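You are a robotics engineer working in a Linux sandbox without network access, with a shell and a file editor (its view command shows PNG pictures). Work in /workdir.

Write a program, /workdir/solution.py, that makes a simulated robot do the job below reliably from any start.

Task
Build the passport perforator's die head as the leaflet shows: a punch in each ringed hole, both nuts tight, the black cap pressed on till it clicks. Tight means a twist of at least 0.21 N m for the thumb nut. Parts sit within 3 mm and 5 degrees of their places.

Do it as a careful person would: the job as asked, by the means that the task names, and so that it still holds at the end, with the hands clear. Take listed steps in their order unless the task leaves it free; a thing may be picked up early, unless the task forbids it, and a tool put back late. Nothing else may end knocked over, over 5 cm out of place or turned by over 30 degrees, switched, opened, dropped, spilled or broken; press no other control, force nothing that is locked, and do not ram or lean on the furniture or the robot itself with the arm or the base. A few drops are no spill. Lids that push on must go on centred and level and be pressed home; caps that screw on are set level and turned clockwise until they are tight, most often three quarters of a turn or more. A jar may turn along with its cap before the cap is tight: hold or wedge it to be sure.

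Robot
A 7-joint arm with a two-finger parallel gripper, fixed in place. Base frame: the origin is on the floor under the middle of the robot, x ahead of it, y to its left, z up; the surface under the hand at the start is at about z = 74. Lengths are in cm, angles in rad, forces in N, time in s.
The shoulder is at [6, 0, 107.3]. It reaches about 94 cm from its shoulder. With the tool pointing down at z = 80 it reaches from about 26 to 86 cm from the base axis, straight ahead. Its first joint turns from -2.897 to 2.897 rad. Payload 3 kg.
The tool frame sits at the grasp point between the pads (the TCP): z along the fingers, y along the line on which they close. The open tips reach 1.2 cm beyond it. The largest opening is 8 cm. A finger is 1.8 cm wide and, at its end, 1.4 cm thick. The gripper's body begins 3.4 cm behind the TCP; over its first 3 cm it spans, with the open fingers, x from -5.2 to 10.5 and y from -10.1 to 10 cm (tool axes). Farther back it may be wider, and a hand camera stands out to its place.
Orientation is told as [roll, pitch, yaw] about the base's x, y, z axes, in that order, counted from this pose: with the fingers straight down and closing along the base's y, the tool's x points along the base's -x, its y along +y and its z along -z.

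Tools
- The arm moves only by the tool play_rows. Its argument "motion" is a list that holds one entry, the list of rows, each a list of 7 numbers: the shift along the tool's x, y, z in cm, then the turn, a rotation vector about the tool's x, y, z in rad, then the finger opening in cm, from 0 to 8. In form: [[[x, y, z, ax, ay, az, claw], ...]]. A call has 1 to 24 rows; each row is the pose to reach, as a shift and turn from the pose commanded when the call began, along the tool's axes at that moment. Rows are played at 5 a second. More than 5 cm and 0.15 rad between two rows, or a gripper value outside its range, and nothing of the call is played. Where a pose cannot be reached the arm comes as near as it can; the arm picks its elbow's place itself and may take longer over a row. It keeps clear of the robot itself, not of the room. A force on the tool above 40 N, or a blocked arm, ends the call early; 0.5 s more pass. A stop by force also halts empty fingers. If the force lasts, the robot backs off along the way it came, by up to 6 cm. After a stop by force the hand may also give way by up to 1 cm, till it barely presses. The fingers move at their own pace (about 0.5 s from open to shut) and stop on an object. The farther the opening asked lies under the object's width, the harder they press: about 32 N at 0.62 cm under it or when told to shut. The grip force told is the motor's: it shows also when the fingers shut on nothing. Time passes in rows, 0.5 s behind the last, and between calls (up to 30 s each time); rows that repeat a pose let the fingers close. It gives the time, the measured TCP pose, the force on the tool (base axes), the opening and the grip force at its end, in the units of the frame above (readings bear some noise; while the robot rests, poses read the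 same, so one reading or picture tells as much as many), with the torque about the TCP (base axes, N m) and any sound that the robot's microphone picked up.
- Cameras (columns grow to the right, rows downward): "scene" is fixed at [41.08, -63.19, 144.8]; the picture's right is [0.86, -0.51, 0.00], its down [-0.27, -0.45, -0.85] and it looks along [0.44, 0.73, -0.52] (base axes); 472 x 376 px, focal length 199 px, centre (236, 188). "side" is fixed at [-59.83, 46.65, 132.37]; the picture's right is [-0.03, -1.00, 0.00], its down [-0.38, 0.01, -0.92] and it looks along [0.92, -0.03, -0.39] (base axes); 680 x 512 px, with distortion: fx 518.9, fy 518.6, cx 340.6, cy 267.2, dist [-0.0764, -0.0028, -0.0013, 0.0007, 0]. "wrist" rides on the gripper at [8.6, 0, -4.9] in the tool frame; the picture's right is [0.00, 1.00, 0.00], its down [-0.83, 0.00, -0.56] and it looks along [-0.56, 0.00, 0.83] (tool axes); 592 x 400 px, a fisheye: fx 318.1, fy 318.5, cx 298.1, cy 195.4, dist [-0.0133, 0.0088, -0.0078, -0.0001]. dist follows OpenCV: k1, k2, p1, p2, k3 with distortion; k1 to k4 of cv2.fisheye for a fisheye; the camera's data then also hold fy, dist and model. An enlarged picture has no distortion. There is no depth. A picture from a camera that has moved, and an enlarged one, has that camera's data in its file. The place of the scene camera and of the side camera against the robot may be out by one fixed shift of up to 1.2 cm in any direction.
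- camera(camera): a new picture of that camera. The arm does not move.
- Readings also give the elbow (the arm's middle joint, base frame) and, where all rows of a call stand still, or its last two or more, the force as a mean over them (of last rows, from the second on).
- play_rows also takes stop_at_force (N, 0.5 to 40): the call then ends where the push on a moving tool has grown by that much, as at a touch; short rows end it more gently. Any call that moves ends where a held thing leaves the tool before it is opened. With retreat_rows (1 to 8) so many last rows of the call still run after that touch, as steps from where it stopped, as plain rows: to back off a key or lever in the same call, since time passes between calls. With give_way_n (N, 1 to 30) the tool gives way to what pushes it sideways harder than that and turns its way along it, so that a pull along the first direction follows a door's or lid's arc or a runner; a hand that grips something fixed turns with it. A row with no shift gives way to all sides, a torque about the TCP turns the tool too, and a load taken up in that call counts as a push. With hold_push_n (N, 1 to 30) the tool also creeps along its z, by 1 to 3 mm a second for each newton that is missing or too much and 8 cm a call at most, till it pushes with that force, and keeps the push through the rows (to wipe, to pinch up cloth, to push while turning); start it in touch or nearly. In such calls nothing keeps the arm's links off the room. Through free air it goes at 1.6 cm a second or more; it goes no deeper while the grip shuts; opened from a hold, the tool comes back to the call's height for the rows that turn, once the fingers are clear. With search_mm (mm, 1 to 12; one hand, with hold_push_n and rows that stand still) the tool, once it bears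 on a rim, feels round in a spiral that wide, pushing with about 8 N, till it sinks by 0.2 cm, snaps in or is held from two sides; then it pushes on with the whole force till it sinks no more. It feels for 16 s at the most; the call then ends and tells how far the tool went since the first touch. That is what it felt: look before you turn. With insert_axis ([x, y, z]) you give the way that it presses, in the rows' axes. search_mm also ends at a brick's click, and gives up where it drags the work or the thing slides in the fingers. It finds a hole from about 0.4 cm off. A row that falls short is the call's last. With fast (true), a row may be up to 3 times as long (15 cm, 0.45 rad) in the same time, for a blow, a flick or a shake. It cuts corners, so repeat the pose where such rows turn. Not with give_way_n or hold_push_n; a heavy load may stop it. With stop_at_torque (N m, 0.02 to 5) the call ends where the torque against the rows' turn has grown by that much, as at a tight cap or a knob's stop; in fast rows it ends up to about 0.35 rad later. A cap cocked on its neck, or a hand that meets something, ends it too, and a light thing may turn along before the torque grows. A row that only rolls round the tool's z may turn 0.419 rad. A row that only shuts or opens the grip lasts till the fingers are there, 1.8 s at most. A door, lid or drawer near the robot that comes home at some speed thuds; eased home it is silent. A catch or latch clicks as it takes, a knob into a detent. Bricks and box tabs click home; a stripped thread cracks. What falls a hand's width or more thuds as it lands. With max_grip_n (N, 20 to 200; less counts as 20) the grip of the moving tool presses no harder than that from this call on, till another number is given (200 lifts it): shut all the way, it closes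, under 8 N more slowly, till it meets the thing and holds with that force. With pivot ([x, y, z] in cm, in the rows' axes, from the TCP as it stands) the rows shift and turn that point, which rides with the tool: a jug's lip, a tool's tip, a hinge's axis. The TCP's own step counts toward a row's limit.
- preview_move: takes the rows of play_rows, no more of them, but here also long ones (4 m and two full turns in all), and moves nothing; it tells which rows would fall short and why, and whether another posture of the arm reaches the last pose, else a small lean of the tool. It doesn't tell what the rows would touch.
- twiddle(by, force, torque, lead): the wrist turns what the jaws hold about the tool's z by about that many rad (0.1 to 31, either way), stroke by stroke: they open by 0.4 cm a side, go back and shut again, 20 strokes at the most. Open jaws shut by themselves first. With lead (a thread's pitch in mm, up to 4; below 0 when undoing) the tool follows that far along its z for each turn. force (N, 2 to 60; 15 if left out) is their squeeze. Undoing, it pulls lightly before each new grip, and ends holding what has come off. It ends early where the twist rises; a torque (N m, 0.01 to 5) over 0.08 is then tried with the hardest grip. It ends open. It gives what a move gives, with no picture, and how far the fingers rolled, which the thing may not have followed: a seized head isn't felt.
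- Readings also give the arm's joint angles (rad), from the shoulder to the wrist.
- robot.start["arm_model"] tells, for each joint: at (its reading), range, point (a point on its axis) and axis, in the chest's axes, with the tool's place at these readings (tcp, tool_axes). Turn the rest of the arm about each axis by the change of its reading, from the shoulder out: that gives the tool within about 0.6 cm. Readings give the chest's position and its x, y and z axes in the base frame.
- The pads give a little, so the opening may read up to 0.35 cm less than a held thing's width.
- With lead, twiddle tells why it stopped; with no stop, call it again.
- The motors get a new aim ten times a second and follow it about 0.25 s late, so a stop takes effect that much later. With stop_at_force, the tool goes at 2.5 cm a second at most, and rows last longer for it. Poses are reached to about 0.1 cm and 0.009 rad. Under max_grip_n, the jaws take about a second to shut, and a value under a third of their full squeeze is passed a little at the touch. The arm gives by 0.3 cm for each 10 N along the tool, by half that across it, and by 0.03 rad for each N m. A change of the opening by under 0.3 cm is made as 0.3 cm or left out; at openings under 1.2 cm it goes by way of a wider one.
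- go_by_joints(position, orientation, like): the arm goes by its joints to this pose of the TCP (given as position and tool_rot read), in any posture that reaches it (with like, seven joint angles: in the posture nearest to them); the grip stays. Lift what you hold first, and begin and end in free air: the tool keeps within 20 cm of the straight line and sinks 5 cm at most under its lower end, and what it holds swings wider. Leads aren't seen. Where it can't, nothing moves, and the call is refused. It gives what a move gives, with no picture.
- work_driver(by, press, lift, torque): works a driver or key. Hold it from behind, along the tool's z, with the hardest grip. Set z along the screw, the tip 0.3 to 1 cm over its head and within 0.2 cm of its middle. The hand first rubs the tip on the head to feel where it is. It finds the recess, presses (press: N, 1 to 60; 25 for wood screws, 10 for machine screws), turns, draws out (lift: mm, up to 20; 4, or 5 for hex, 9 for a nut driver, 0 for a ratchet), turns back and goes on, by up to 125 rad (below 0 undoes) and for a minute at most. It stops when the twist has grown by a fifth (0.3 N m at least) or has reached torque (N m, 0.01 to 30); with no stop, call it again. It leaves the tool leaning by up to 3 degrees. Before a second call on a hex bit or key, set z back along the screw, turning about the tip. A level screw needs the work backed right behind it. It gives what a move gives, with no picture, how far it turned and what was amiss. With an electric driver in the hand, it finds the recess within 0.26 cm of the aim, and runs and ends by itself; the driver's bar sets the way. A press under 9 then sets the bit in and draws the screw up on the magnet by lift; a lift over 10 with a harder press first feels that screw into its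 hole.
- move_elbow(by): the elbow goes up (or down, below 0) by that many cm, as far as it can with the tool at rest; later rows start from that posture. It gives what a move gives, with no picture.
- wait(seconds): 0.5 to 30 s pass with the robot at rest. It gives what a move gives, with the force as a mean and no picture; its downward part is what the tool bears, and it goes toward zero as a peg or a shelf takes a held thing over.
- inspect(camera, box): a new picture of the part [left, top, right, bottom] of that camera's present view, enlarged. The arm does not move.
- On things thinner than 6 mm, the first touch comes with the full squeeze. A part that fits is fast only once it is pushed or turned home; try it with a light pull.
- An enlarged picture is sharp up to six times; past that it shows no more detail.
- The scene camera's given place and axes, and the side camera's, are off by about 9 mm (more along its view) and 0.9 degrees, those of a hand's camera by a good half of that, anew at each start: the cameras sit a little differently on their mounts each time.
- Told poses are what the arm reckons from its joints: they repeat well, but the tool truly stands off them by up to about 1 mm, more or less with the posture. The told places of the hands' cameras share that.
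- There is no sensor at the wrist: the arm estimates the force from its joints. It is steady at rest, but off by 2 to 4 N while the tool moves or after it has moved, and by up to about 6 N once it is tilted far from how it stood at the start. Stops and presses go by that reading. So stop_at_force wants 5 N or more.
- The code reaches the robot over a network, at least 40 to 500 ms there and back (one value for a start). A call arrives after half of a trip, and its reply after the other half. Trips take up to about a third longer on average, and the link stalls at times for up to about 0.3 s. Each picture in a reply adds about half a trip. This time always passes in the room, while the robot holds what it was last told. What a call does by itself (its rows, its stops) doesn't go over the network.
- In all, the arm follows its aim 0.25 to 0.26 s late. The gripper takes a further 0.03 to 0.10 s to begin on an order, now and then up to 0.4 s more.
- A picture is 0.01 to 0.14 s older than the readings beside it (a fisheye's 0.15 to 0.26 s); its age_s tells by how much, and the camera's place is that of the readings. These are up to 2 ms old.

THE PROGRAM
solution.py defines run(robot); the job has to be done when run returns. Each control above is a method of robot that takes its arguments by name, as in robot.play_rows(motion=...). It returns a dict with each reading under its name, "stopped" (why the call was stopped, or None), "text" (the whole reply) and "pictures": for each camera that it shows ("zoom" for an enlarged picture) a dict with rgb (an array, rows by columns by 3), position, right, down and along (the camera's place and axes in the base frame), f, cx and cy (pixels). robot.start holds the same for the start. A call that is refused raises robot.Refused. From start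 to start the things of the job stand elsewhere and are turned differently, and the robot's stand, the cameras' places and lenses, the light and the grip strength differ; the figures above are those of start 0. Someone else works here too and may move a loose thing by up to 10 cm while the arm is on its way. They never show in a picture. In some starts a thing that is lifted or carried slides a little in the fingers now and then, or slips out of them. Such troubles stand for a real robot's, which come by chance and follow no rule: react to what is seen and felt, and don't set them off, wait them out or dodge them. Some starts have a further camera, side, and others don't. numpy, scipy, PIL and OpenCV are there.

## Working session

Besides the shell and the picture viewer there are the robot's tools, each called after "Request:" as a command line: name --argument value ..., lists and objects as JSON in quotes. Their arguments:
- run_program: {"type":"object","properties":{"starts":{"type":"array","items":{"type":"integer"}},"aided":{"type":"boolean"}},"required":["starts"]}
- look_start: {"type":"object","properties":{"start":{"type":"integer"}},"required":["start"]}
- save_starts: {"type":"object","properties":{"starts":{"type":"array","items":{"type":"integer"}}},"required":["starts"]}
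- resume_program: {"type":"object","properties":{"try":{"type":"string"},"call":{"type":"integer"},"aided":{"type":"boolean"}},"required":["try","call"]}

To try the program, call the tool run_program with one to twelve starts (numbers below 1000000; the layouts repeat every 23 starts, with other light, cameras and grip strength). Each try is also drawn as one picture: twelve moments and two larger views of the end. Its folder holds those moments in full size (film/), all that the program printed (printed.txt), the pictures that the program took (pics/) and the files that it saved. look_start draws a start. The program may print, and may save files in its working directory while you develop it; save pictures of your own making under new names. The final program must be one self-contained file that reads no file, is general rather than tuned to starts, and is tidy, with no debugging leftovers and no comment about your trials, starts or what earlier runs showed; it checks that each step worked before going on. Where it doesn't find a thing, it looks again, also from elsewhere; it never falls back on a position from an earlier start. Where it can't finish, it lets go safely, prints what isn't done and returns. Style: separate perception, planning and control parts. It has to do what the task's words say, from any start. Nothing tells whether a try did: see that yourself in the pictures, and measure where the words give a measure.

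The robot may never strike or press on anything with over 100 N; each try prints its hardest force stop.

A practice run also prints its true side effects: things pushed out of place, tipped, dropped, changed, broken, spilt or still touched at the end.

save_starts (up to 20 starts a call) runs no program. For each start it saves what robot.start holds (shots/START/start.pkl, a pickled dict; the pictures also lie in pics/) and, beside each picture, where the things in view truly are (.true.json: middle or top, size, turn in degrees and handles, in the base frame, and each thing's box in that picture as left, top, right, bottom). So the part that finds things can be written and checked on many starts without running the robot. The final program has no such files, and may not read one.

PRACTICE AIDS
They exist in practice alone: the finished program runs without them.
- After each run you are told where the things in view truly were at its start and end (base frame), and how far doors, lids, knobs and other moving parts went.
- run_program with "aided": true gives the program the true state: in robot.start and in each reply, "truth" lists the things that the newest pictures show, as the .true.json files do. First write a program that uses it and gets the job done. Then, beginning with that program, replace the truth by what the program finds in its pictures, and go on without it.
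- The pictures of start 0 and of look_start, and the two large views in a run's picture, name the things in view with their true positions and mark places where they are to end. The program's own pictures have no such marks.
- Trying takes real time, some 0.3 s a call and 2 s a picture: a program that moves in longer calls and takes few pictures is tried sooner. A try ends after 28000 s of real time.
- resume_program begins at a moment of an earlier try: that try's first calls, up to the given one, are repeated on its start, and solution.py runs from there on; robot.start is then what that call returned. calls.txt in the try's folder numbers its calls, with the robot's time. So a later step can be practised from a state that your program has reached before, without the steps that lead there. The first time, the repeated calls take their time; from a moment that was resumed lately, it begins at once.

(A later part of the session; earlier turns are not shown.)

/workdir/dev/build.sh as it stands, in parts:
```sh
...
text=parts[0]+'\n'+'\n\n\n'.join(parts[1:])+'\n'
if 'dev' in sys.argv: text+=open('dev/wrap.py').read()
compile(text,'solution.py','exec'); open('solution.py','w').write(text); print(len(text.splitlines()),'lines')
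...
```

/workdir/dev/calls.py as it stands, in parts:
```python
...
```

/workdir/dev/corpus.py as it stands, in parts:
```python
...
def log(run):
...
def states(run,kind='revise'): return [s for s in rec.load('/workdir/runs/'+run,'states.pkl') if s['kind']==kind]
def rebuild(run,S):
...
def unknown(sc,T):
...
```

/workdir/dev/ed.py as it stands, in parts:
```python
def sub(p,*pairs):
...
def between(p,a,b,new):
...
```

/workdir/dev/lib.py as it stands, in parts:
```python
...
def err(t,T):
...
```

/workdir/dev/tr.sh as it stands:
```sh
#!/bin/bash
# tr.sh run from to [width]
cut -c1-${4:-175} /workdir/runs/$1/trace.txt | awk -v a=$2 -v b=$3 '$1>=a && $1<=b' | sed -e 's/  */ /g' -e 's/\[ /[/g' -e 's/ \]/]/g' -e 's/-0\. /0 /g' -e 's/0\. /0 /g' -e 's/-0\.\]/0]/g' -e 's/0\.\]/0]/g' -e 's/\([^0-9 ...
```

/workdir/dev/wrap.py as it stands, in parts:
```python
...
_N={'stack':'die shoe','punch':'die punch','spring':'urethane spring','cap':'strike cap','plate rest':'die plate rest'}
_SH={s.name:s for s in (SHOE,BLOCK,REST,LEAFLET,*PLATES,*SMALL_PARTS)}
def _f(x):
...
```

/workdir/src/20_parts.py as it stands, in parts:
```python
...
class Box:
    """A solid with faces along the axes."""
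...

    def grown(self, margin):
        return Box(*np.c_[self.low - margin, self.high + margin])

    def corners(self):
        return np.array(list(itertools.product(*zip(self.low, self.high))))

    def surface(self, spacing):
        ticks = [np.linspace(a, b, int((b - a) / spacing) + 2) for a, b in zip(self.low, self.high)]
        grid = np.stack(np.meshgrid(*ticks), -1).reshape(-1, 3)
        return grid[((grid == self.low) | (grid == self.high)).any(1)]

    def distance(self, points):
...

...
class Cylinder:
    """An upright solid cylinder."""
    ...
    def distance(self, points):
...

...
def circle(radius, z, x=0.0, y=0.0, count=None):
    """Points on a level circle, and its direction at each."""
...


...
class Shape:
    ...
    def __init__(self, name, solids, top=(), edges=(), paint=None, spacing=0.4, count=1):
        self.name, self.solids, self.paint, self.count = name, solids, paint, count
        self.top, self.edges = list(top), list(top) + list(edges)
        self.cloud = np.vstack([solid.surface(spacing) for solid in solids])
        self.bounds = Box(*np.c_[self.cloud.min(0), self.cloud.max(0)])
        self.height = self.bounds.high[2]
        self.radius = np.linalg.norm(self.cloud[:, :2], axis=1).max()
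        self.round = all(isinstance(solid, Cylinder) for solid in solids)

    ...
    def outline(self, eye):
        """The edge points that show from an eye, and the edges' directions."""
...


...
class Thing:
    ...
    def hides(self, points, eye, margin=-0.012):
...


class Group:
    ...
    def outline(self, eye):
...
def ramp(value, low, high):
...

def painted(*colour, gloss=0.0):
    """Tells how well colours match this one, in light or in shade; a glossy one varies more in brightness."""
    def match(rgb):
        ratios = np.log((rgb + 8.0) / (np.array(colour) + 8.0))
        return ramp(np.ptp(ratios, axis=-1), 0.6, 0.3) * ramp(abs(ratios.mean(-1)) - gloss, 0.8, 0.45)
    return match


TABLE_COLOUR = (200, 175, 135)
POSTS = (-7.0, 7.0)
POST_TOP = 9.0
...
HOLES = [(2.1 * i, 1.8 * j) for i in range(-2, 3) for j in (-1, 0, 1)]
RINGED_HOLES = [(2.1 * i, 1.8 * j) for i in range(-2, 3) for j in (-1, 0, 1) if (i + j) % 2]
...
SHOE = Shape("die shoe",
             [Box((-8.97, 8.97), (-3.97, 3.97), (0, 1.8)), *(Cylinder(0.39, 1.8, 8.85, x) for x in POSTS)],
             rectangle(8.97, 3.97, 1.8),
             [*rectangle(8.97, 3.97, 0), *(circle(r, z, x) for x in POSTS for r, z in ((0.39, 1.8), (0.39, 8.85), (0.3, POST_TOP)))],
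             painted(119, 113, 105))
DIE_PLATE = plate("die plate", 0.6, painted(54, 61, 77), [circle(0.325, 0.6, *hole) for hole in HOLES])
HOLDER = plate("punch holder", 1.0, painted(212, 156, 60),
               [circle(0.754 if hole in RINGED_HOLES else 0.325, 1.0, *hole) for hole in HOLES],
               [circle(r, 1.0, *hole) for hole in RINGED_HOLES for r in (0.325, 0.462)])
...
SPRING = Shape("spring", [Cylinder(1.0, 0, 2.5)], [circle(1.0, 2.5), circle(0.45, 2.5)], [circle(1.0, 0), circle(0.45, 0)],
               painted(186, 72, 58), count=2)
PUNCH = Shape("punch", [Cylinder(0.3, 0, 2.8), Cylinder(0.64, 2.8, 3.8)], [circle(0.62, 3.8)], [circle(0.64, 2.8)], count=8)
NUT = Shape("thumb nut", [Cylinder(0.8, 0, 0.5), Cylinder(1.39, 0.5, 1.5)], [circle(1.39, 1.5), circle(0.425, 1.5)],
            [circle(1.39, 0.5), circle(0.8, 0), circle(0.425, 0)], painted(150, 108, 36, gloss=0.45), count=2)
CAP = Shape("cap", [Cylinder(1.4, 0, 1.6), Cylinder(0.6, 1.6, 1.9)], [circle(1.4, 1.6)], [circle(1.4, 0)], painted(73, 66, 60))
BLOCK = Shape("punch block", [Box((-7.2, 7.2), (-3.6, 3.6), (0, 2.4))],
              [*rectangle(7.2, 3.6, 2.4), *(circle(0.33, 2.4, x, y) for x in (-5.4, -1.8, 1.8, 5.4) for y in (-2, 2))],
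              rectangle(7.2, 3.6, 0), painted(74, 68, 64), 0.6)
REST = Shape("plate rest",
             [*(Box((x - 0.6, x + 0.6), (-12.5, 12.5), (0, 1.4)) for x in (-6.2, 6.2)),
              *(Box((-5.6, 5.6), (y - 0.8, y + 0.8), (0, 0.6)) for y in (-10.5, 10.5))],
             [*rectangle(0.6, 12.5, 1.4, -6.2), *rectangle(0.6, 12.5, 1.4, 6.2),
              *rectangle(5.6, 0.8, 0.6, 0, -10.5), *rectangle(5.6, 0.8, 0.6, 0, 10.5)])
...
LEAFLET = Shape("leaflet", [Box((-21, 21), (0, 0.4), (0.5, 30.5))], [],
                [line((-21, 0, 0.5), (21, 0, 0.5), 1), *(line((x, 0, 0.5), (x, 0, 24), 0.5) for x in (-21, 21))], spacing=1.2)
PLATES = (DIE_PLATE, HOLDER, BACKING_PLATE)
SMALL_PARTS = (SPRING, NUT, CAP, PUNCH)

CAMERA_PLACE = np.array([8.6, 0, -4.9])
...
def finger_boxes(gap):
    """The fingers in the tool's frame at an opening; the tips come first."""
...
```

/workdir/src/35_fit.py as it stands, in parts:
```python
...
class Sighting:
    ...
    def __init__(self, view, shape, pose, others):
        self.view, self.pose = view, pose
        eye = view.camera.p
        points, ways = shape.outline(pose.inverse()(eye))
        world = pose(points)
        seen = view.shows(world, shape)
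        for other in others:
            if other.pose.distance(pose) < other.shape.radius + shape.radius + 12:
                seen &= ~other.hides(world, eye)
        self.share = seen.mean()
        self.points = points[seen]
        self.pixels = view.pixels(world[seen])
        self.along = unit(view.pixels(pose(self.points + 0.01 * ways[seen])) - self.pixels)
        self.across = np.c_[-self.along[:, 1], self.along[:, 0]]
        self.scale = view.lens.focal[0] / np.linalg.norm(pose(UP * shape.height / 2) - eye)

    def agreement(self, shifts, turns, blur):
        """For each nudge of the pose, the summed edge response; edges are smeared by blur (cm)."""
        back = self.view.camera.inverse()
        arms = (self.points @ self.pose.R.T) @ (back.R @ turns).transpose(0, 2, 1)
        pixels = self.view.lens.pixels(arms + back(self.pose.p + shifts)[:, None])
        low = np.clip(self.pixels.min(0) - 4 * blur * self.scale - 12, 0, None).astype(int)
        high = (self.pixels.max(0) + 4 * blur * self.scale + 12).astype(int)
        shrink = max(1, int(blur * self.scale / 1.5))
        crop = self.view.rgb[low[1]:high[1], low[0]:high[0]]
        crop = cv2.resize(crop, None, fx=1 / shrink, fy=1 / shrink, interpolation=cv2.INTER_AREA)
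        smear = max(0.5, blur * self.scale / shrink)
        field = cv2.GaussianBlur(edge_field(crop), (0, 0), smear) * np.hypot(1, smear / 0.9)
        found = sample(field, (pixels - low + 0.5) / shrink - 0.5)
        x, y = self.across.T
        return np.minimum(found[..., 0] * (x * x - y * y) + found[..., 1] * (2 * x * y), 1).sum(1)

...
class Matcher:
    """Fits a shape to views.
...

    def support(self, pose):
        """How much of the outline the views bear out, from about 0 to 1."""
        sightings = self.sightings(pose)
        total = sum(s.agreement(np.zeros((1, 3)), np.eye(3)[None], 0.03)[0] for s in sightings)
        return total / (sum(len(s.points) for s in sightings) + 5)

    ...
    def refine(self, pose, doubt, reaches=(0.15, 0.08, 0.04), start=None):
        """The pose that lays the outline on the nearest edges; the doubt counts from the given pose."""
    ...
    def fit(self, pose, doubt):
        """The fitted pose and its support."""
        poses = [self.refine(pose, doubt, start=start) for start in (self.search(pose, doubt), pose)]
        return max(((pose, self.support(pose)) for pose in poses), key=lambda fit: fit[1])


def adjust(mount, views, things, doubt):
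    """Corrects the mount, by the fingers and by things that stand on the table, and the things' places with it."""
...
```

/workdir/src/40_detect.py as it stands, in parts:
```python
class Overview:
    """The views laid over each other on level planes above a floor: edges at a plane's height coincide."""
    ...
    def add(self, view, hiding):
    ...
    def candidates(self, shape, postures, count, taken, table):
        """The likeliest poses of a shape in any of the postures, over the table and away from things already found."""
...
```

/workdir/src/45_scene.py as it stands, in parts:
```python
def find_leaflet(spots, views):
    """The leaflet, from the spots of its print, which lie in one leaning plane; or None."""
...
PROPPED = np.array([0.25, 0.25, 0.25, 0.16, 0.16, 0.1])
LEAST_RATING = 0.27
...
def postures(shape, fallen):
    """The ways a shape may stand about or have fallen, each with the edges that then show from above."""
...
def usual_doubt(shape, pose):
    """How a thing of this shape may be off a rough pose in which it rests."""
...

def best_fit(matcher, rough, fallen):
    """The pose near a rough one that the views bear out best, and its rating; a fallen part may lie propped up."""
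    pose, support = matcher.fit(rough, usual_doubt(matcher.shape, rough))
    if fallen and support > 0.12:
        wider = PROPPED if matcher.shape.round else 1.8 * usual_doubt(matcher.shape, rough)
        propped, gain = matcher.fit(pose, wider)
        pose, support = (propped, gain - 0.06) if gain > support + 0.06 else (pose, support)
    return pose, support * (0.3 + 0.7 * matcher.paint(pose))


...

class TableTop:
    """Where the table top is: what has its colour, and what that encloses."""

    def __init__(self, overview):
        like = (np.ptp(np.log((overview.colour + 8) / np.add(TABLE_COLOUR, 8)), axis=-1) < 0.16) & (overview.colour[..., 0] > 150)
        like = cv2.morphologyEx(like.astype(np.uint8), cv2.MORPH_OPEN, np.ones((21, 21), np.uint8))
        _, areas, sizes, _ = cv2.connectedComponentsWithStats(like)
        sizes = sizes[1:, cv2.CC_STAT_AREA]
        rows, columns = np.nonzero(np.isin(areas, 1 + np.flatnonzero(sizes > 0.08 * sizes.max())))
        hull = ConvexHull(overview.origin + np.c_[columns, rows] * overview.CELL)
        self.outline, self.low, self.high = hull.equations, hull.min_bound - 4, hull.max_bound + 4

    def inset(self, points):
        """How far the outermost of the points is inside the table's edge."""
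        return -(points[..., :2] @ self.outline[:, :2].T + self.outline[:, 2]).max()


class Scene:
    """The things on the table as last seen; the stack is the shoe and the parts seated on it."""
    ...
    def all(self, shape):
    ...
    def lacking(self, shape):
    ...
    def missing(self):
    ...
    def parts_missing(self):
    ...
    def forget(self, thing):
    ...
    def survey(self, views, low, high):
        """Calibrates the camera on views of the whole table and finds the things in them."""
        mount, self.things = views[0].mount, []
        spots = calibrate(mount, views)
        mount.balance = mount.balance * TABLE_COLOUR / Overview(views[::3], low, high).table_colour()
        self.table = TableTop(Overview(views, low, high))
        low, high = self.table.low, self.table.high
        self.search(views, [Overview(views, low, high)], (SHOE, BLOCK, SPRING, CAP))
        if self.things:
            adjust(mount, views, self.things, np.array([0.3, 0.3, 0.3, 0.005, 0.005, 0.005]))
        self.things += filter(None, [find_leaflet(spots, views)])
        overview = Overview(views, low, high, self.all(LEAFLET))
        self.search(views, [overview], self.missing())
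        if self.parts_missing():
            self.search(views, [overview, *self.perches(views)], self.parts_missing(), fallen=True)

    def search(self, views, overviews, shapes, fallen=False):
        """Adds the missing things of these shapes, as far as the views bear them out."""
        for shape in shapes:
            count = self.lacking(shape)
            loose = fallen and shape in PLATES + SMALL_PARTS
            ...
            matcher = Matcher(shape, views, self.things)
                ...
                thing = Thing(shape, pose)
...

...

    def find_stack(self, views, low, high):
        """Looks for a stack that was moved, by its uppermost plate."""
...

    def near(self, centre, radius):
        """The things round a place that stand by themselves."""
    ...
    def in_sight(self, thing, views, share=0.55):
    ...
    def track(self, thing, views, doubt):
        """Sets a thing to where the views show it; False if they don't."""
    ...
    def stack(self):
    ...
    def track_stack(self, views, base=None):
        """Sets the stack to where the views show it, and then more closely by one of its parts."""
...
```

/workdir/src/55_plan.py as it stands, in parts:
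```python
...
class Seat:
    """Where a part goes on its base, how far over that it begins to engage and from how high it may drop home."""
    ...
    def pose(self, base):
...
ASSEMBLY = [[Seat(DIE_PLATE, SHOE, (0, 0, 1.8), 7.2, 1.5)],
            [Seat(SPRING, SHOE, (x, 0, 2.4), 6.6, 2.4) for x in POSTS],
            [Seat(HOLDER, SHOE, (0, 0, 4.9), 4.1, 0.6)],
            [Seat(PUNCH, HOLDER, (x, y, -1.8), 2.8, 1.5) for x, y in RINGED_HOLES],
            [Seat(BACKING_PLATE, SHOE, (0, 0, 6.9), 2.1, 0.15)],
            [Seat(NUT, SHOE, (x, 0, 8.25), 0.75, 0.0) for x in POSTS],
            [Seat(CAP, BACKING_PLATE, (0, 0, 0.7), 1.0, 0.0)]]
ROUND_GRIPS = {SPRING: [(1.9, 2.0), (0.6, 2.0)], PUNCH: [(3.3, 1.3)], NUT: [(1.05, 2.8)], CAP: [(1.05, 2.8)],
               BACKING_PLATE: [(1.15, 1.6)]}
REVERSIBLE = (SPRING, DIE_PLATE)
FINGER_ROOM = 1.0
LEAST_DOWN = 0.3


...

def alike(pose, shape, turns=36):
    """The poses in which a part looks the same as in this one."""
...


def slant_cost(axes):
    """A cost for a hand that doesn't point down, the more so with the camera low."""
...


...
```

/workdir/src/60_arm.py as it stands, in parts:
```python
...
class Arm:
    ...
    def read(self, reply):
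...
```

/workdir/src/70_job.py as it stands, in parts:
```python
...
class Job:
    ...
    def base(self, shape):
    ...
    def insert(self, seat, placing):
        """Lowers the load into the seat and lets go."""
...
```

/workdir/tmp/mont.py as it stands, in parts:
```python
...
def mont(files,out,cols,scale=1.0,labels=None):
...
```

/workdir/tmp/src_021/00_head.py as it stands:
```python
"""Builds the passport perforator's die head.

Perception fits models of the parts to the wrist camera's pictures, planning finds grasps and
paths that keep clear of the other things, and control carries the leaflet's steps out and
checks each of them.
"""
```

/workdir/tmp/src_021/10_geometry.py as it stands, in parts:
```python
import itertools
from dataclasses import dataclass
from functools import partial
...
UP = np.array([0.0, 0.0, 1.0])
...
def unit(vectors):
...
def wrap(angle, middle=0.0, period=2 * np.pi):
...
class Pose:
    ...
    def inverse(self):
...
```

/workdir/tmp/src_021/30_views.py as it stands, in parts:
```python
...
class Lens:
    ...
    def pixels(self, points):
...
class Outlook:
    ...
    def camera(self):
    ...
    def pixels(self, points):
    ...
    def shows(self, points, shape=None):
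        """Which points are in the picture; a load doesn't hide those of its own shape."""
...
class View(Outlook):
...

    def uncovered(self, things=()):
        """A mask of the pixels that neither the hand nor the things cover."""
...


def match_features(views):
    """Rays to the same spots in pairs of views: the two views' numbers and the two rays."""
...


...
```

```bash
cd /workdir && export OMP_NUM_THREADS=1 OPENBLAS_NUM_THREADS=1 && cat dev/slips.py; python dev/slips.py 02 2>&1 | cut -c1-220 | head -50; dev/tr.sh 023_start21 69 77 | grep -v "fit\|chk"; python dev/calls.py 023_start21 73 77
```

```text
"slips.py prefix...: where held things left the tool"
import sys; sys.path.insert(0,'/workdir/dev')
import rec,glob,numpy as np
np.set_printoptions(precision=1,suppress=True,linewidth=200)
for p in sys.argv[1:]:
  for d in sorted(glob.glob('/workdir/runs/'+p+'*')):
    try: L=rec.load(d)
    except FileNotFoundError: continue
    g=None; k=0
    for i,(n,kw,r,t) in enumerate(L):
        if 'position' not in r: continue
        if n=='play_rows' and len(kw['motion'][0])==1 and kw['motion'][0][0][6]==0 and r['finger_gap']>.5: g=(i,r['time'],np.array(r['position']),r['finger_gap']); k+=1
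        if 'left the tool' in (r.get('stopped') or '') and g: print(d[-11:],'pick',k,'call',i,'gap',g[3],'dt %.1f'%(r['time']-g[1]),'from',g[2],'at',np.array(r['position']),'dist %.1f'%np.linalg.norm(np.array(r['position'])-g[2]))
020_start15 pick 1 call 48 gap 5.58 dt 4.8 from [20.2 41.3 75.5] at [51.8 37.1 87.8] dist 34.1
020_start15 pick 5 call 118 gap 1.9 dt 6.6 from [50.2 16.  76.3] at [43.3 40.5 87.2] dist 27.7
021_start18 pick 8 call 135 gap 1.22 dt 1.3 from [82.1 14.4 77.7] at [82.1 14.4 83.6] dist 5.9
021_start19 pick 13 call 233 gap 1.22 dt 1.6 from [33.3 28.5 77.7] at [33.2 28.3 83.7] dist 6.0
023_start21 pick 2 call 76 gap 5.58 dt 4.9 from [11.2 44.5 75.4] at [34.8 50.7 88. ] dist 27.5
/023_start9 pick 6 call 138 gap 1.8 dt 1.3 from [62.2 27.1 75.8] at [62.1 27.  81.7] dist 5.9
 69 154.6 stack die shoe [41.7 43.67 73.96] 2.460 err [-.01 -.03 -.04]
 69 154.6 revised: gone | new die plate@[14.09 42.53 73.99] err [-.11 .03 -.01] | missing []
 69 154.6 > fill die plate[0 0 1.8] 
 69 154.6 > pick die plate@[14.09 42.53 73.99] .
 70 172.7 went [11.19 44.48 81.38]/[-.57 .15 0] e [.03 .05 -.07] q [.31 2.59 .24 1.76]
 71 172.7 > take die plate@[14.1 42.53 74.03] w5.6 [11.16 44.43 75.47]/[-.57 .15 0]
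 73 178.7 feel e [.02 .05 .02] 
 74 180.1 fingers .0 5.58
 75 181.7 > sight die plate[0 0 1.8]
 76 185.0 MISHAP the die plate slipped out of the fingers
 76 185.0 > recover None
 77 185.9 fingers 1.6099999999999999 1.6
73 play_rows 16 t 178.7 [11.18 44.48 75.44] q [1.2  0.45 0.24 2.54 0.26 0.1  1.73] F [0.2 1.2 0.4] 6.6 
74 play_rows 1 t 180.1 [11.18 44.45 75.43] q [1.2  0.45 0.24 2.55 0.26 0.1  1.73] F [0.1 0.6 0.5] 5.58 
75 play_rows 4 t 181.7 [11.23 44.37 81.5 ] q [1.18 0.25 0.26 2.6  0.28 0.25 1.74] F [ 0.2  3.3 -3.7] 5.58 
76 play_rows 17 t 185.0 [34.79 50.73 87.96] q [0.93 0.38 0.1  2.1  0.18 0.67 1.54] F [-1.   2.1 -0.7] 0.61 stopped in row 11: the held thing left the tool; the commanded pose is
77 play_rows 1 t 185.9 [34.8  50.73 87.96] q [0.93 0.38 0.1  2.1  0.18 0.67 1.54] F [-0.9  2.4 -0.1] 1.6 
```

```bash
cd /workdir && export OMP_NUM_THREADS=1 OPENBLAS_NUM_THREADS=1 && cp -r src tmp/src_023 && python - <<'EOF'
import sys; sys.path.insert(0,'dev')
from ed import *
sub('src/00_head.py',("import itertools\n","import copy\nimport itertools\n"))
sub('src/20_parts.py',
('''    def surface(self, spacing):
        rings =''','''    def grown(self, margin):
        return Cylinder(self.radius + margin, self.bottom - margin, self.top + margin, *self.centre)

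    def surface(self, spacing):
        rings ='''),
('''        self.bounds = Box(''','''        self.core = np.vstack([solid.grown(-0.16).surface(spacing) for solid in solids])
        self.bounds = Box('''),
('''def painted(*colour, gloss=0.0):
    """Tells how well colours match this one, in light or in shade; a glossy one varies more in brightness."""
    def match(rgb):
        ratios = np.log((rgb + 8.0) / (np.array(colour) + 8.0))
        return ramp(np.ptp(ratios, axis=-1), 0.6, 0.3) * ramp(abs(ratios.mean(-1)) - gloss, 0.8, 0.45)
    return match


TABLE_COLOUR = (200, 175, 135)
''','''def painted(*colour, hue=0.3, gloss=0.0):
    """Tells how well colours match this one, give or take some hue; a glossy one varies more in brightness."""
    def match(rgb):
        ratios = np.log((rgb + 8.0) / (np.array(colour, np.float32) + 8.0))
        return ramp(np.ptp(ratios, axis=-1), 2 * hue, hue) * ramp(abs(ratios.mean(-1)) - gloss, 0.8, 0.45)
    return match


TABLE_COLOUR = (200, 175, 135)
TABLE_PAINT = painted(*TABLE_COLOUR, hue=0.08, gloss=0.4)
'''),
('''[circle(0.62, 3.8)], [circle(0.64, 2.8)], count=8)''','''[circle(0.62, 3.8)], [circle(0.64, 2.8)],
              painted(165, 156, 144, hue=0.115, gloss=0.1), count=8)'''))
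between('src/30_views.py','    def uncovered(','def match_features','''    def cover(self, clouds):
        """A mask of the pixels that convex bodies cover, each given by points."""
        mask = np.zeros(self.rgb.shape[:2], np.uint8)
        for cloud in clouds:
            ahead = cloud[unit(cloud - self.camera.p) @ self.camera.R[:, 2] > 0.3]
            if len(ahead):
                cv2.fillConvexPoly(mask, cv2.convexHull(self.pixels(ahead).astype(np.int32)), 1)
        return mask

    def uncovered(self, things=()):
        """A mask of the pixels that neither the hand nor the things cover."""
        fingers = [self.tool(box.grown(0.25).surface(0.5)) for box in finger_boxes(self.gap)]
        return 1 - self.cover(fingers + [thing.cloud() for thing in [*things, *self.carried]])

    def without(self, things):
        """A copy of the view in which all that the table or the things account for has the table's colour."""
        colours = self.rgb * self.mount.balance
        known = TABLE_PAINT(colours)
        for thing in things:
            paint, margin = thing.shape.paint, 1.0 if thing.shape is LEAFLET else 0.2
            inside = self.cover(thing.pose(solid.grown(margin).surface(1.0)) for solid in thing.shape.solids) > 0
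            known[inside] = np.max([known[inside], *(paint(colours[inside] * k) for k in (0.8, 1.8))], axis=0) if paint else 1
        view = copy.copy(self)
        view.rgb = np.clip(self.rgb + (TABLE_COLOUR - colours) / self.mount.balance * known[..., None], 0, 255).astype(np.uint8)
        return view


''')
EOF
cat > tmp/c5.py <<'EOF'
import sys; sys.path.insert(0,'/workdir/dev')
from corpus import *
ims=[]
for run,n,k in (('023_start6',175,2),('023_start9',228,1),('023_start14',223,0),('023_start21',96,1)):
    S=[s for s in states(run) if s['n']==n][0]; sc,V,T,m=rebuild(run,S); K=[t for t in sc.things if t.pose.tilt<1]; t0=time.time(); w=V[k].without(K); print(time.time()-t0)
    ims+=[Image.fromarray(V[k].rgb),Image.fromarray(w.rgb)]
mont(ims,'/workdir/tmp/a.png',2,1,['']*20)
EOF
python tmp/c5.py
```

```text
Traceback (most recent call last):
  File "<stdin>", line 3, in <module>
  File "/workdir/dev/ed.py", line 4, in sub
    assert s.count(a)==1,(p,a,s.count(a))
           ^^^^^^^^^^^^^
AssertionError: ('/workdir/src/00_head.py', 'import itertools\n', 0)
Traceback (most recent call last):
  File "/workdir/tmp/c5.py", line 5, in <module>
    S=[s for s in states(run) if s['n']==n][0]; sc,V,T,m=rebuild(run,S); K=[t for t in sc.things if t.pose.tilt<1]; t0=time.time(); w=V[k].without(K); print(time.time()-t0)
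                                                                                                                                      ^^^^^^^^^^^^
AttributeError: 'View' object has no attribute 'without'
```

View /workdir/tmp/a.png

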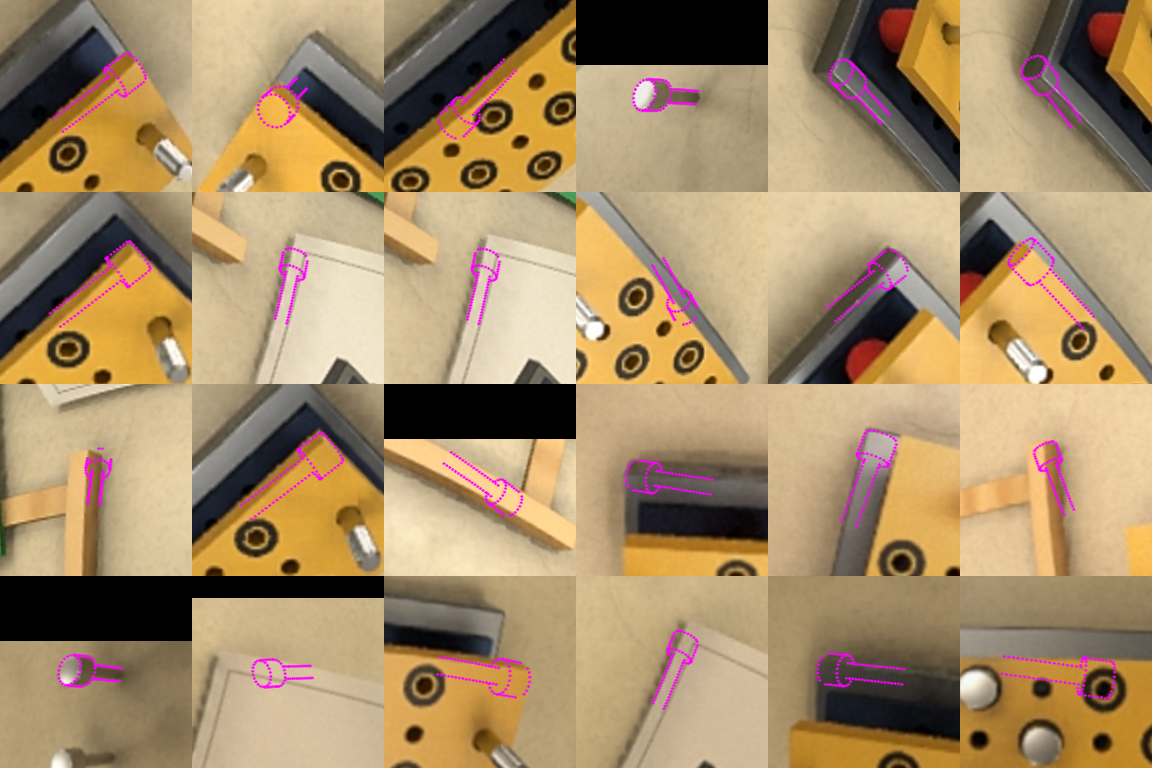

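```bash
cd /workdir && export OMP_NUM_THREADS=1 OPENBLAS_NUM_THREADS=1 && diff -r src tmp/src_023 && echo same && python - <<'EOF'
import sys; sys.path.insert(0,'dev')
from ed import *
sub('src/10_geometry.py',("import itertools\n","import copy\nimport itertools\n"))
sub('src/20_parts.py',
('''    def surface(self, spacing):
        rings =''','''    def grown(self, margin):
        return Cylinder(self.radius + margin, self.bottom - margin, self.top + margin, *self.centre)

    def surface(self, spacing):
        rings ='''),
('''        self.bounds = Box(''','''        self.core = np.vstack([solid.grown(-0.14).surface(spacing) for solid in solids])
        self.bounds = Box('''),
('''def painted(*colour, gloss=0.0):
    """Tells how well colours match this one, in light or in shade; a glossy one varies more in brightness."""
    def match(rgb):
        ratios = np.log((rgb + 8.0) / (np.array(colour) + 8.0))
        return ramp(np.ptp(ratios, axis=-1), 0.6, 0.3) * ramp(abs(ratios.mean(-1)) - gloss, 0.8, 0.45)
    return match


TABLE_COLOUR = (200, 175, 135)
''','''def painted(*colour, hue=0.3, gloss=0.0):
    """Tells how well colours match this one, give or take some hue; a glossy one varies more in brightness."""
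    def match(rgb):
        ratios = np.log((rgb + 8.0) / (np.array(colour, np.float32) + 8.0))
        return ramp(np.ptp(ratios, axis=-1), 2 * hue, hue) * ramp(abs(ratios.mean(-1)) - gloss, 0.8, 0.45)
    return match


TABLE_COLOUR = (200, 175, 135)
TABLE_PAINT = painted(*TABLE_COLOUR, hue=0.08, gloss=0.4)
'''),
('''[circle(0.62, 3.8)], [circle(0.64, 2.8)], count=8)''','''[circle(0.62, 3.8)], [circle(0.64, 2.8)],
              painted(165, 156, 144, hue=0.115, gloss=0.1), count=8)'''))
between('src/30_views.py','    def uncovered(','def match_features','''    def cover(self, clouds):
        """A mask of the pixels that convex bodies cover, each given by points."""
        mask = np.zeros(self.rgb.shape[:2], np.uint8)
        for cloud in clouds:
            ahead = cloud[unit(cloud - self.camera.p) @ self.camera.R[:, 2] > 0.3]
            if len(ahead):
                cv2.fillConvexPoly(mask, cv2.convexHull(self.pixels(ahead).astype(np.int32)), 1)
        return mask

    def uncovered(self, things=()):
        """A mask of the pixels that neither the hand nor the things cover."""
        fingers = [self.tool(box.grown(0.25).surface(0.5)) for box in finger_boxes(self.gap)]
        return 1 - self.cover(fingers + [thing.cloud() for thing in [*things, *self.carried]])

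    def without(self, things):
        """A copy of the view in which all that the table or the things account for has the table's colour."""
        colours = self.rgb * self.mount.balance
        known = TABLE_PAINT(colours)
        for thing in things:
            paint, margin = thing.shape.paint, 1.0 if thing.shape is LEAFLET else 0.2
            inside = self.cover(thing.pose(solid.grown(margin).surface(1.0)) for solid in thing.shape.solids) > 0
            known[inside] = np.max([known[inside], *(paint(colours[inside] * k) for k in (0.8, 1.8))], axis=0) if paint else 1
        view = copy.copy(self)
        view.rgb = np.clip(self.rgb + (TABLE_COLOUR - colours) / self.mount.balance * known[..., None], 0, 255).astype(np.uint8)
        return view


''')
EOF
python tmp/c5.py
```

```text
same
0.08567190170288086
0.07567167282104492
0.07453060150146484
0.07557535171508789
```

View /workdir/tmp/a.png

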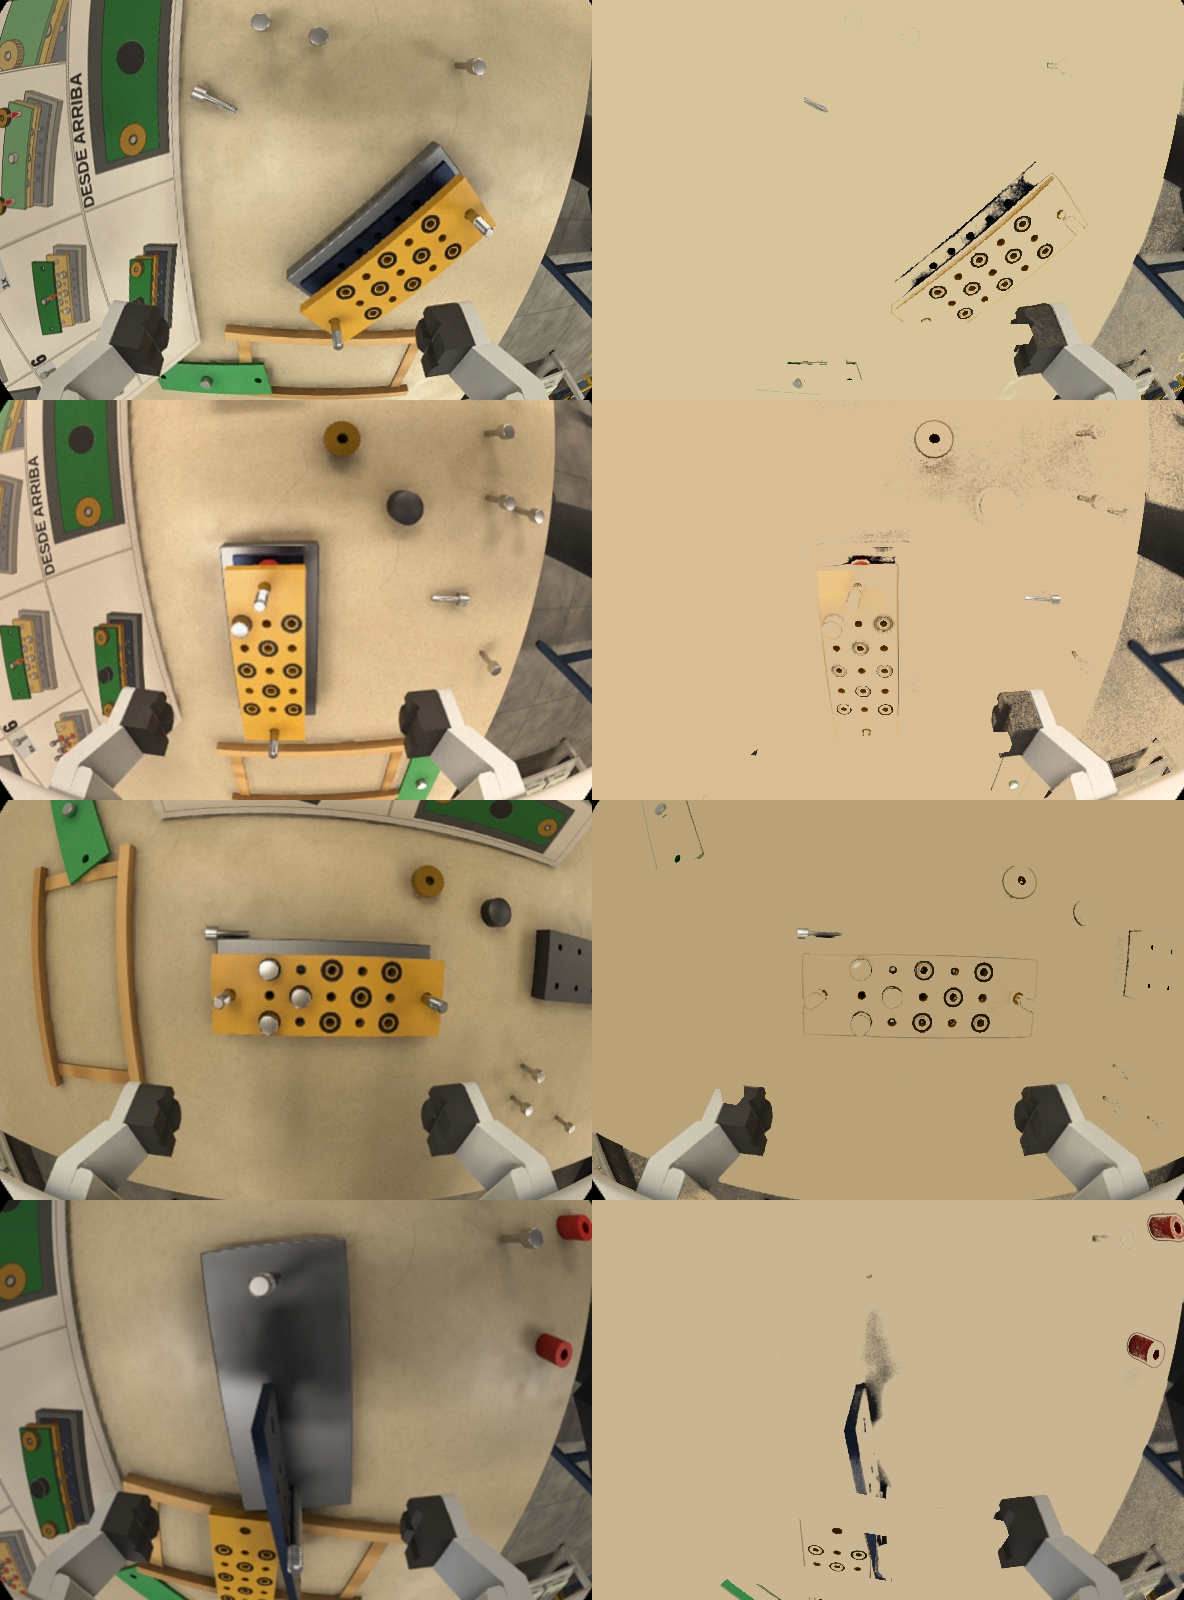

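```bash
cd /workdir && export OMP_NUM_THREADS=1 OPENBLAS_NUM_THREADS=1 && python - <<'EOF'
import sys; sys.path.insert(0,'dev')
from ed import *
sub('src/30_views.py',('''        for cloud in clouds:
            ahead = cloud[unit(cloud - self.camera.p) @ self.camera.R[:, 2] > 0.3]
            if len(ahead):
                cv2.fillConvexPoly(mask, cv2.convexHull(self.pixels(ahead).astype(np.int32)), 1)
''','''        for local in map(self.camera.inverse(), clouds):
            ahead = local[unit(local)[:, 2] > 0.3]
            if len(ahead):
                corners = unit(ahead[cv2.convexHull((ahead[:, :2] / ahead[:, 2:]).astype(np.float32), returnPoints=False)[:, 0]])
                rim = np.linspace(corners, np.roll(corners, -1, axis=0), 10, axis=1).reshape(-1, 3)
                cv2.fillPoly(mask, [np.rint(self.lens.pixels(rim)).astype(np.int32)], 1)
'''))
between('src/35_fit.py','    def support(self, pose):','    def search(','''    def evidence(self, pose):
        """How many outline points the views bear out, and how many they should show."""
        sightings = self.sightings(pose)
        found = sum(s.agreement(np.zeros((1, 3)), np.eye(3)[None], 0.03)[0] for s in sightings)
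        return found, sum(len(s.points) for s in sightings) + 5

    def best(self, poses):
        """The pose that accounts for most edges, earlier ones first, and its support, from about 0 to 1."""
        found, expected = np.array([self.evidence(pose) for pose in poses]).T
        k = np.argmax(found - 0.3 * expected - 0.01 * expected.max() * np.arange(len(poses)))
        return poses[k], found[k] / expected[k]

    def paint(self, pose):
        """How much of the thing's body shows in its colour."""
        colours = np.vstack([np.zeros((0, 3))] + [s.colours(pose(self.shape.core)) for s in self.sightings(pose)])
        return self.shape.paint(colours).sum() / (len(colours) + 5) if self.shape.paint else 1.0

''')
sub('src/35_fit.py',('''        poses = [self.refine(pose, doubt, start=start) for start in (self.search(pose, doubt), pose)]
        return max(((pose, self.support(pose)) for pose in poses), key=lambda fit: fit[1])
''','''        return self.best([self.refine(pose, doubt, start=start) for start in (pose, self.search(pose, doubt))])
'''),
('''        self.view, self.pose = view, pose
        eye = view.camera.p
        points, ways = shape.outline(pose.inverse()(eye))
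        world = pose(points)
        seen = view.shows(world, shape)
        for other in others:
            if other.pose.distance(pose) < other.shape.radius + shape.radius + 12:
                seen &= ~other.hides(world, eye)
''','''        self.view, self.shape, self.pose = view, shape, pose
        self.others = [other for other in others if other.pose.distance(pose) < other.shape.radius + shape.radius + 12]
        eye = view.camera.p
        points, ways = shape.outline(pose.inverse()(eye))
        world = pose(points)
        seen = self.shows(world)
'''),
('''    def agreement(self''','''    def shows(self, points):
        hidden = [other.hides(points, self.view.camera.p) for other in self.others]
        return self.view.shows(points, self.shape) & ~np.any(hidden, axis=0)

    def colours(self, points):
        """The picture's colours at those of the points that show."""
        columns, rows = np.rint(self.view.pixels(points[self.shows(points)])).astype(int).T
        return self.view.rgb[rows, columns] * self.view.mount.balance

    def agreement(self'''))
between('src/45_scene.py','def best_fit(','class TableTop','''def fallen_fit(matcher, rough):
    """The pose near a rough one that the views bear out best, and its support; the part may lie propped up."""
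    pose, support = matcher.fit(rough, usual_doubt(matcher.shape, rough))
    if support > 0.12:
        propped, gain = matcher.fit(pose, PROPPED if matcher.shape.round else 1.8 * usual_doubt(matcher.shape, rough))
        pose, support = (propped, gain - 0.06) if gain > support + 0.06 else (pose, support)
    return pose, support


def overlap(thing, other):
    """Whether two things would have to share their space."""
    points = other.pose.inverse()(thing.pose(thing.shape.core))
    inside = np.any([solid.distance(points) == 0 for solid in other.shape.solids], axis=0)
    return inside.mean() > 0.25 or np.linalg.norm(thing.middle - other.middle) < 0.9


''')
between('src/45_scene.py','        self.search(views, [Overview(views, low, high)], (SHOE','    def find_stack','''        self.find(views, Overview(views, low, high), (SHOE, BLOCK, SPRING, CAP))
        if self.things:
            adjust(mount, views, self.things, np.array([0.3, 0.3, 0.3, 0.005, 0.005, 0.005]))
        self.things += filter(None, [find_leaflet(spots, views)])
        self.find(views, Overview(views, low, high, self.all(LEAFLET)), self.missing())
        self.find_fallen(views, low, high)

    def accept(self, shape, rated):
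        """Adds things of a shape that is missing, in the best of the rated poses."""
        for pose, rating in sorted(rated, key=lambda pair: -pair[1]):
            thing = Thing(shape, pose)
            if rating > LEAST_RATING and self.lacking(shape) and not any(overlap(thing, other) for other in self.things):
                self.things = self.things + [thing]

    def find(self, views, overview, shapes):
        """Adds the missing things of these shapes that stand upright on the table."""
        for shape in shapes:
            matcher = Matcher(shape, views, self.things)
            roughs = overview.candidates(shape, postures(shape, False), self.lacking(shape) + 4, self.things, self.table)
            fits = [matcher.fit(rough, usual_doubt(shape, rough)) for rough in roughs]
            self.accept(shape, [(pose, support * (0.3 + 0.7 * matcher.paint(pose))) for pose, support in fits])

    def find_fallen(self, views, low, high):
        """Adds the missing parts, however they lie, from what the known things leave unaccounted for."""
        for shape in self.parts_missing() if self.all(SHOE) else ():
            rests = [view.without(self.things) for view in views]
            roughs = [pose for overview in [Overview(rests, low, high), *self.perches(rests)] for lying in {False, shape.round}
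                      for pose in overview.candidates(shape, postures(shape, lying), self.lacking(shape) + 4, self.things, self.table)]
            matcher, novel = Matcher(shape, views, self.things), Matcher(shape, rests, self.things)
            fits = [fallen_fit(matcher, rough) for rough in roughs + self.niches(shape) if novel.paint(rough) > 0.1]
            self.accept(shape, [(pose, support * 1.5 * ramp(novel.paint(pose), 0.15, 0.6)) for pose, support in fits])

    def perches(self, views):
        """Overviews of the faces in sight on which a part may have landed."""
        tops = [thing for thing in self.things if not thing.shape.round and thing.shape is not LEAFLET and self.in_sight(thing, views, 0.2)]
        floors = [(thing, thing.pose(UP * thing.shape.solids[0].high[2])[2]) for thing in tops]
        floors += [(thing, floor + 1.0) for thing, floor in floors if thing.shape is HOLDER and thing in self.seated]
        return [Overview(views, thing.cloud().min(0)[:2] - 4, thing.cloud().max(0)[:2] + 4, floor=floor) for thing, floor in floors]

    def niches(self, shape):
        """The poses of a part that has fallen onto a post or into a hole of the stack."""
        return [seat.pose(base) for seat in NICHES for base in self.stack() if seat.shape is shape and base.shape is seat.base]

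    def revise(self, views, centre, radius):
        """Checks the things round a place against new views, and looks there for those that are missing."""
        middle = np.clip(centre[:2], self.table.low, self.table.high)
        low, high = np.maximum(middle - radius - 14, self.table.low), np.minimum(middle + radius + 14, self.table.high)
        if np.linalg.norm((self.stack()[0].pose.p - centre)[:2]) < radius + 5 and not self.track_stack(views):
            self.find_stack(views, low, high)
        for thing in self.near(centre, radius):
            if self.in_sight(thing, views) and not self.track(thing, views, usual_doubt(thing.shape, thing.pose) / 2):
                self.forget(thing)
        if moved := [shape for shape in self.missing() if shape in (BLOCK, REST)]:
            self.find(views, Overview(views, low, high, self.all(LEAFLET)), moved)
        self.find_fallen(views, low, high)

''')
# seats move to the parts
s=open('src/55_plan.py').read(); i=s.index('ROUND_GRIPS ='); seat=s[:i]; open('src/55_plan.py','w').write(s[i:].replace("REVERSIBLE = (SPRING, DIE_PLATE)\n",""))
s=open('src/55_plan.py').read(); a=s.index('def alike('); b=s.index('def slant_cost'); al=s[a:b]; open('src/55_plan.py','w').write(s[:a]+s[b:])
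seat=seat.rstrip('\n')+"\nNICHES = [seat for group in ASSEMBLY for seat in group]\nNICHES += [Seat(PUNCH, HOLDER, (*hole, -1.8), 2.8, 1.5) for hole in HOLES if hole not in RINGED_HOLES]\n"
sub('src/20_parts.py',("SMALL_PARTS = (SPRING, NUT, CAP, PUNCH)\n","REVERSIBLE = (SPRING, DIE_PLATE)\n\n\n"+al+seat))
sub('dev/wrap.py',("*PLATES,*SMALL_PARTS)","*PLATES,SPRING,NUT,CAP,PUNCH)"))
EOF
grep -n "SMALL_PARTS\|\.support(" src/*.py; cat > tmp/c1.py <<'EOF'
import sys; sys.path.insert(0,'/workdir/dev')
import lib
from corpus import *
G={}; _ac=Scene.accept
def ac(self,shape,rated):
    for p,r in rated: t=Thing(shape,p); e=err(t,G['T']); G['out'].append((shape.name,r,e is not None and np.linalg.norm(e)<.45,t))
    _ac(self,shape,rated)
Scene.accept=ac
for run in sys.argv[1:]:
    seen=set()
    for S in states(run):
        if len(S['views'])>6: continue
        sc,V,T,m=rebuild(run,S); known=[t for t in sc.things if t.pose.tilt<1 or t.shape is LEAFLET or err(t,T) is None or np.linalg.norm(err(t,T))<.5]
        sc.things=[t for t in known if not(t.shape is PUNCH and t.pose.tilt>1)]
        U=unknown(sc,T); key=tuple(np.round([x['centre'] for x in U]).ravel())+tuple(np.round(S['centre']/5))
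        if not sc.parts_missing() or key in seen: continue
        seen.add(key); G.update(T=T,out=[]); old=list(sc.things); t0=time.time(); sc.revise(V,S['centre'],S['radius']); o=sorted(G['out'],key=lambda x:-x[1])
        new=[t for t in sc.things if t not in old]
        print(run[4:],S['n'],'truth',*['%s/%d d%.0f'%(x['name'][-6:],x['tilt'],np.linalg.norm((x['centre']-S['centre'])[:2])) for x in U],'| T',*['%.2f'%x[1] for x in o if x[2]][:3],'| F',*['%.2f z%.1f'%(x[1],x[3].middle[2]-74) for x in o if not x[2]][:2],'| new',*['%.2f'%np.linalg.norm(err(t,T)) if err(t,T) is not None else t.shape.name for t in new],'%.0fs'%(time.time()-t0),flush=True)
EOF
(python tmp/c1.py 023_start6 023_start7 023_start12 > tmp/o1 2>&1 &) ; python tmp/c1.py 023_start9 023_start14 023_start22 023_start11 023_start21 > tmp/o2 2>&1; sleep 45; cat tmp/o1 tmp/o2 | sed 's/  */ /g' | cut -c1-230
```

```text
start6 102 truth spring/90 d25 | T 0.84 | F 0.33 z1.4 | new 0.15 4s
start6 142 truth holder/0 d9 | T 1.14 1.14 | F 0.50 z1.9 0.50 z1.9 | new 0.14 26s
start6 175 truth punch/82 d10 | T 0.41 | F 0.05 z1.9 0.03 z1.9 | new 0.23 6s
start6 212 truth punch/82 d9 punch/82 d23 | T 0.30 | F 0.00 z0.5 | new 0.15 4s
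start6 244 truth punch/82 d55 punch/82 d33 | T | F 0.24 z0.2 0.23 z0.5 | new 7s
start6 256 truth punch/82 d49 punch/82 d23 | T 0.00 | F 0.38 z0.5 0.27 z0.5 | new 31.21 26.23 6s
start6 268 truth punch/82 d63 punch/82 d33 | T | F | new 4s
start6 287 truth punch/82 d36 punch/82 d5 punch/82 d15 | T 0.43 0.38 | F 0.19 z1.3 0.17 z1.2 | new 0.19 0.28 6s
start6 321 truth punch/82 d3 punch/82 d28 punch/82 d5 punch/82 d17 | T 0.49 0.47 0.39 | F 0.07 z2.3 0.03 z0.5 | new 0.12 0.11 0.27 7s
start6 370 truth punch/82 d60 punch/82 d33 punch/82 d45 | T | F 0.07 z1.9 0.06 z1.9 | new 5s
start6 384 truth punch/82 d32 punch/82 d14 punch/82 d0 | T 0.38 0.19 | F -0.00 z1.9 | new 0.20 5s
start6 394 truth punch/82 d47 punch/82 d18 punch/82 d19 | T 0.39 0.36 | F 0.04 z1.1 0.04 z0.5 | new 0.19 0.07 6s
start6 432 truth punch/82 d36 punch/82 d6 punch/82 d15 | T 0.45 0.38 | F 0.26 z1.0 0.20 z0.5 | new 0.15 0.25 6s
start6 444 truth punch/82 d55 punch/82 d24 punch/82 d33 | T | F 0.29 z0.5 0.27 z0.4 | new 29.00 7s
start6 454 truth punch/82 d56 punch/82 d31 punch/82 d24 | T | F 0.08 z2.3 0.00 z0.5 | new 5s
start7 76 truth spring/0 d0 | T 1.28 1.27 0.28 | F | new 0.04 5s
start7 86 truth spring/0 d7 | T 1.06 1.06 0.12 | F | new 0.05 4s
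start12 75 truth spring/0 d0 | T 1.30 1.29 1.28 | F 0.00 z1.2 0.00 z1.0 | new 0.10 5s
start12 84 truth spring/0 d7 | T 1.14 1.12 1.11 | F | new 0.11 4s
start9 94 truth spring/0 d9 | T 1.34 0.29 | F 0.27 z2.2 0.10 z2.7 | new 0.24 5s
start9 131 truth spring/90 d24 | T 1.06 0.43 | F | new 0.19 5s
start9 149 truth spring/90 d3 | T 0.94 0.36 | F 0.07 z3.4 0.03 z3.7 | new 0.21 5s
start9 228 truth punch/82 d15 | T 0.51 | F 0.04 z0.9 0.01 z0.5 | new 0.12 6s
start14 74 truth spring/0 d7 | T 1.34 0.29 | F | new 0.11 6s
start14 110 truth spring/90 d12 | T 1.08 0.50 | F | new 0.18 5s
start14 169 truth punch/82 d12 | T 0.56 | F 0.27 z0.5 0.26 z2.0 | new 0.15 6s
start14 223 truth punch/0 d0 punch/82 d8 | T 0.00 | F 0.28 z0.5 0.28 z1.0 | new 24.95 24.18 7s
start22 77 truth spring/0 d8 | T 1.36 0.27 | F 0.56 z2.3 0.56 z2.3 | new 0.14 6s
start22 114 truth spring/180 d7 | T 1.25 0.17 | F | new 0.10 5s
start22 122 truth spring/180 d1 | T 1.32 0.26 | F | new 0.08 5s
start11 94 truth spring/90 d15 | T 1.02 0.98 0.46 | F 0.13 z2.7 0.02 z1.0 | new 0.13 6s
start21 69 truth plate/0 d11 | T 1.05 1.05 0.96 | F 0.08 z0.5 | new 0.11 8s
start21 87 truth plate/90 d3 holder/0 d9 plate/0 d24 | T 0.88 0.88 0.80 | F 0.59 z0.7 0.38 z1.9 | new plate rest 0.05 27s
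start21 96 truth plate/90 d7 plate/0 d33 | T | F | new 4s
start21 146 truth plate/90 d7 | T | F | new 4s
```

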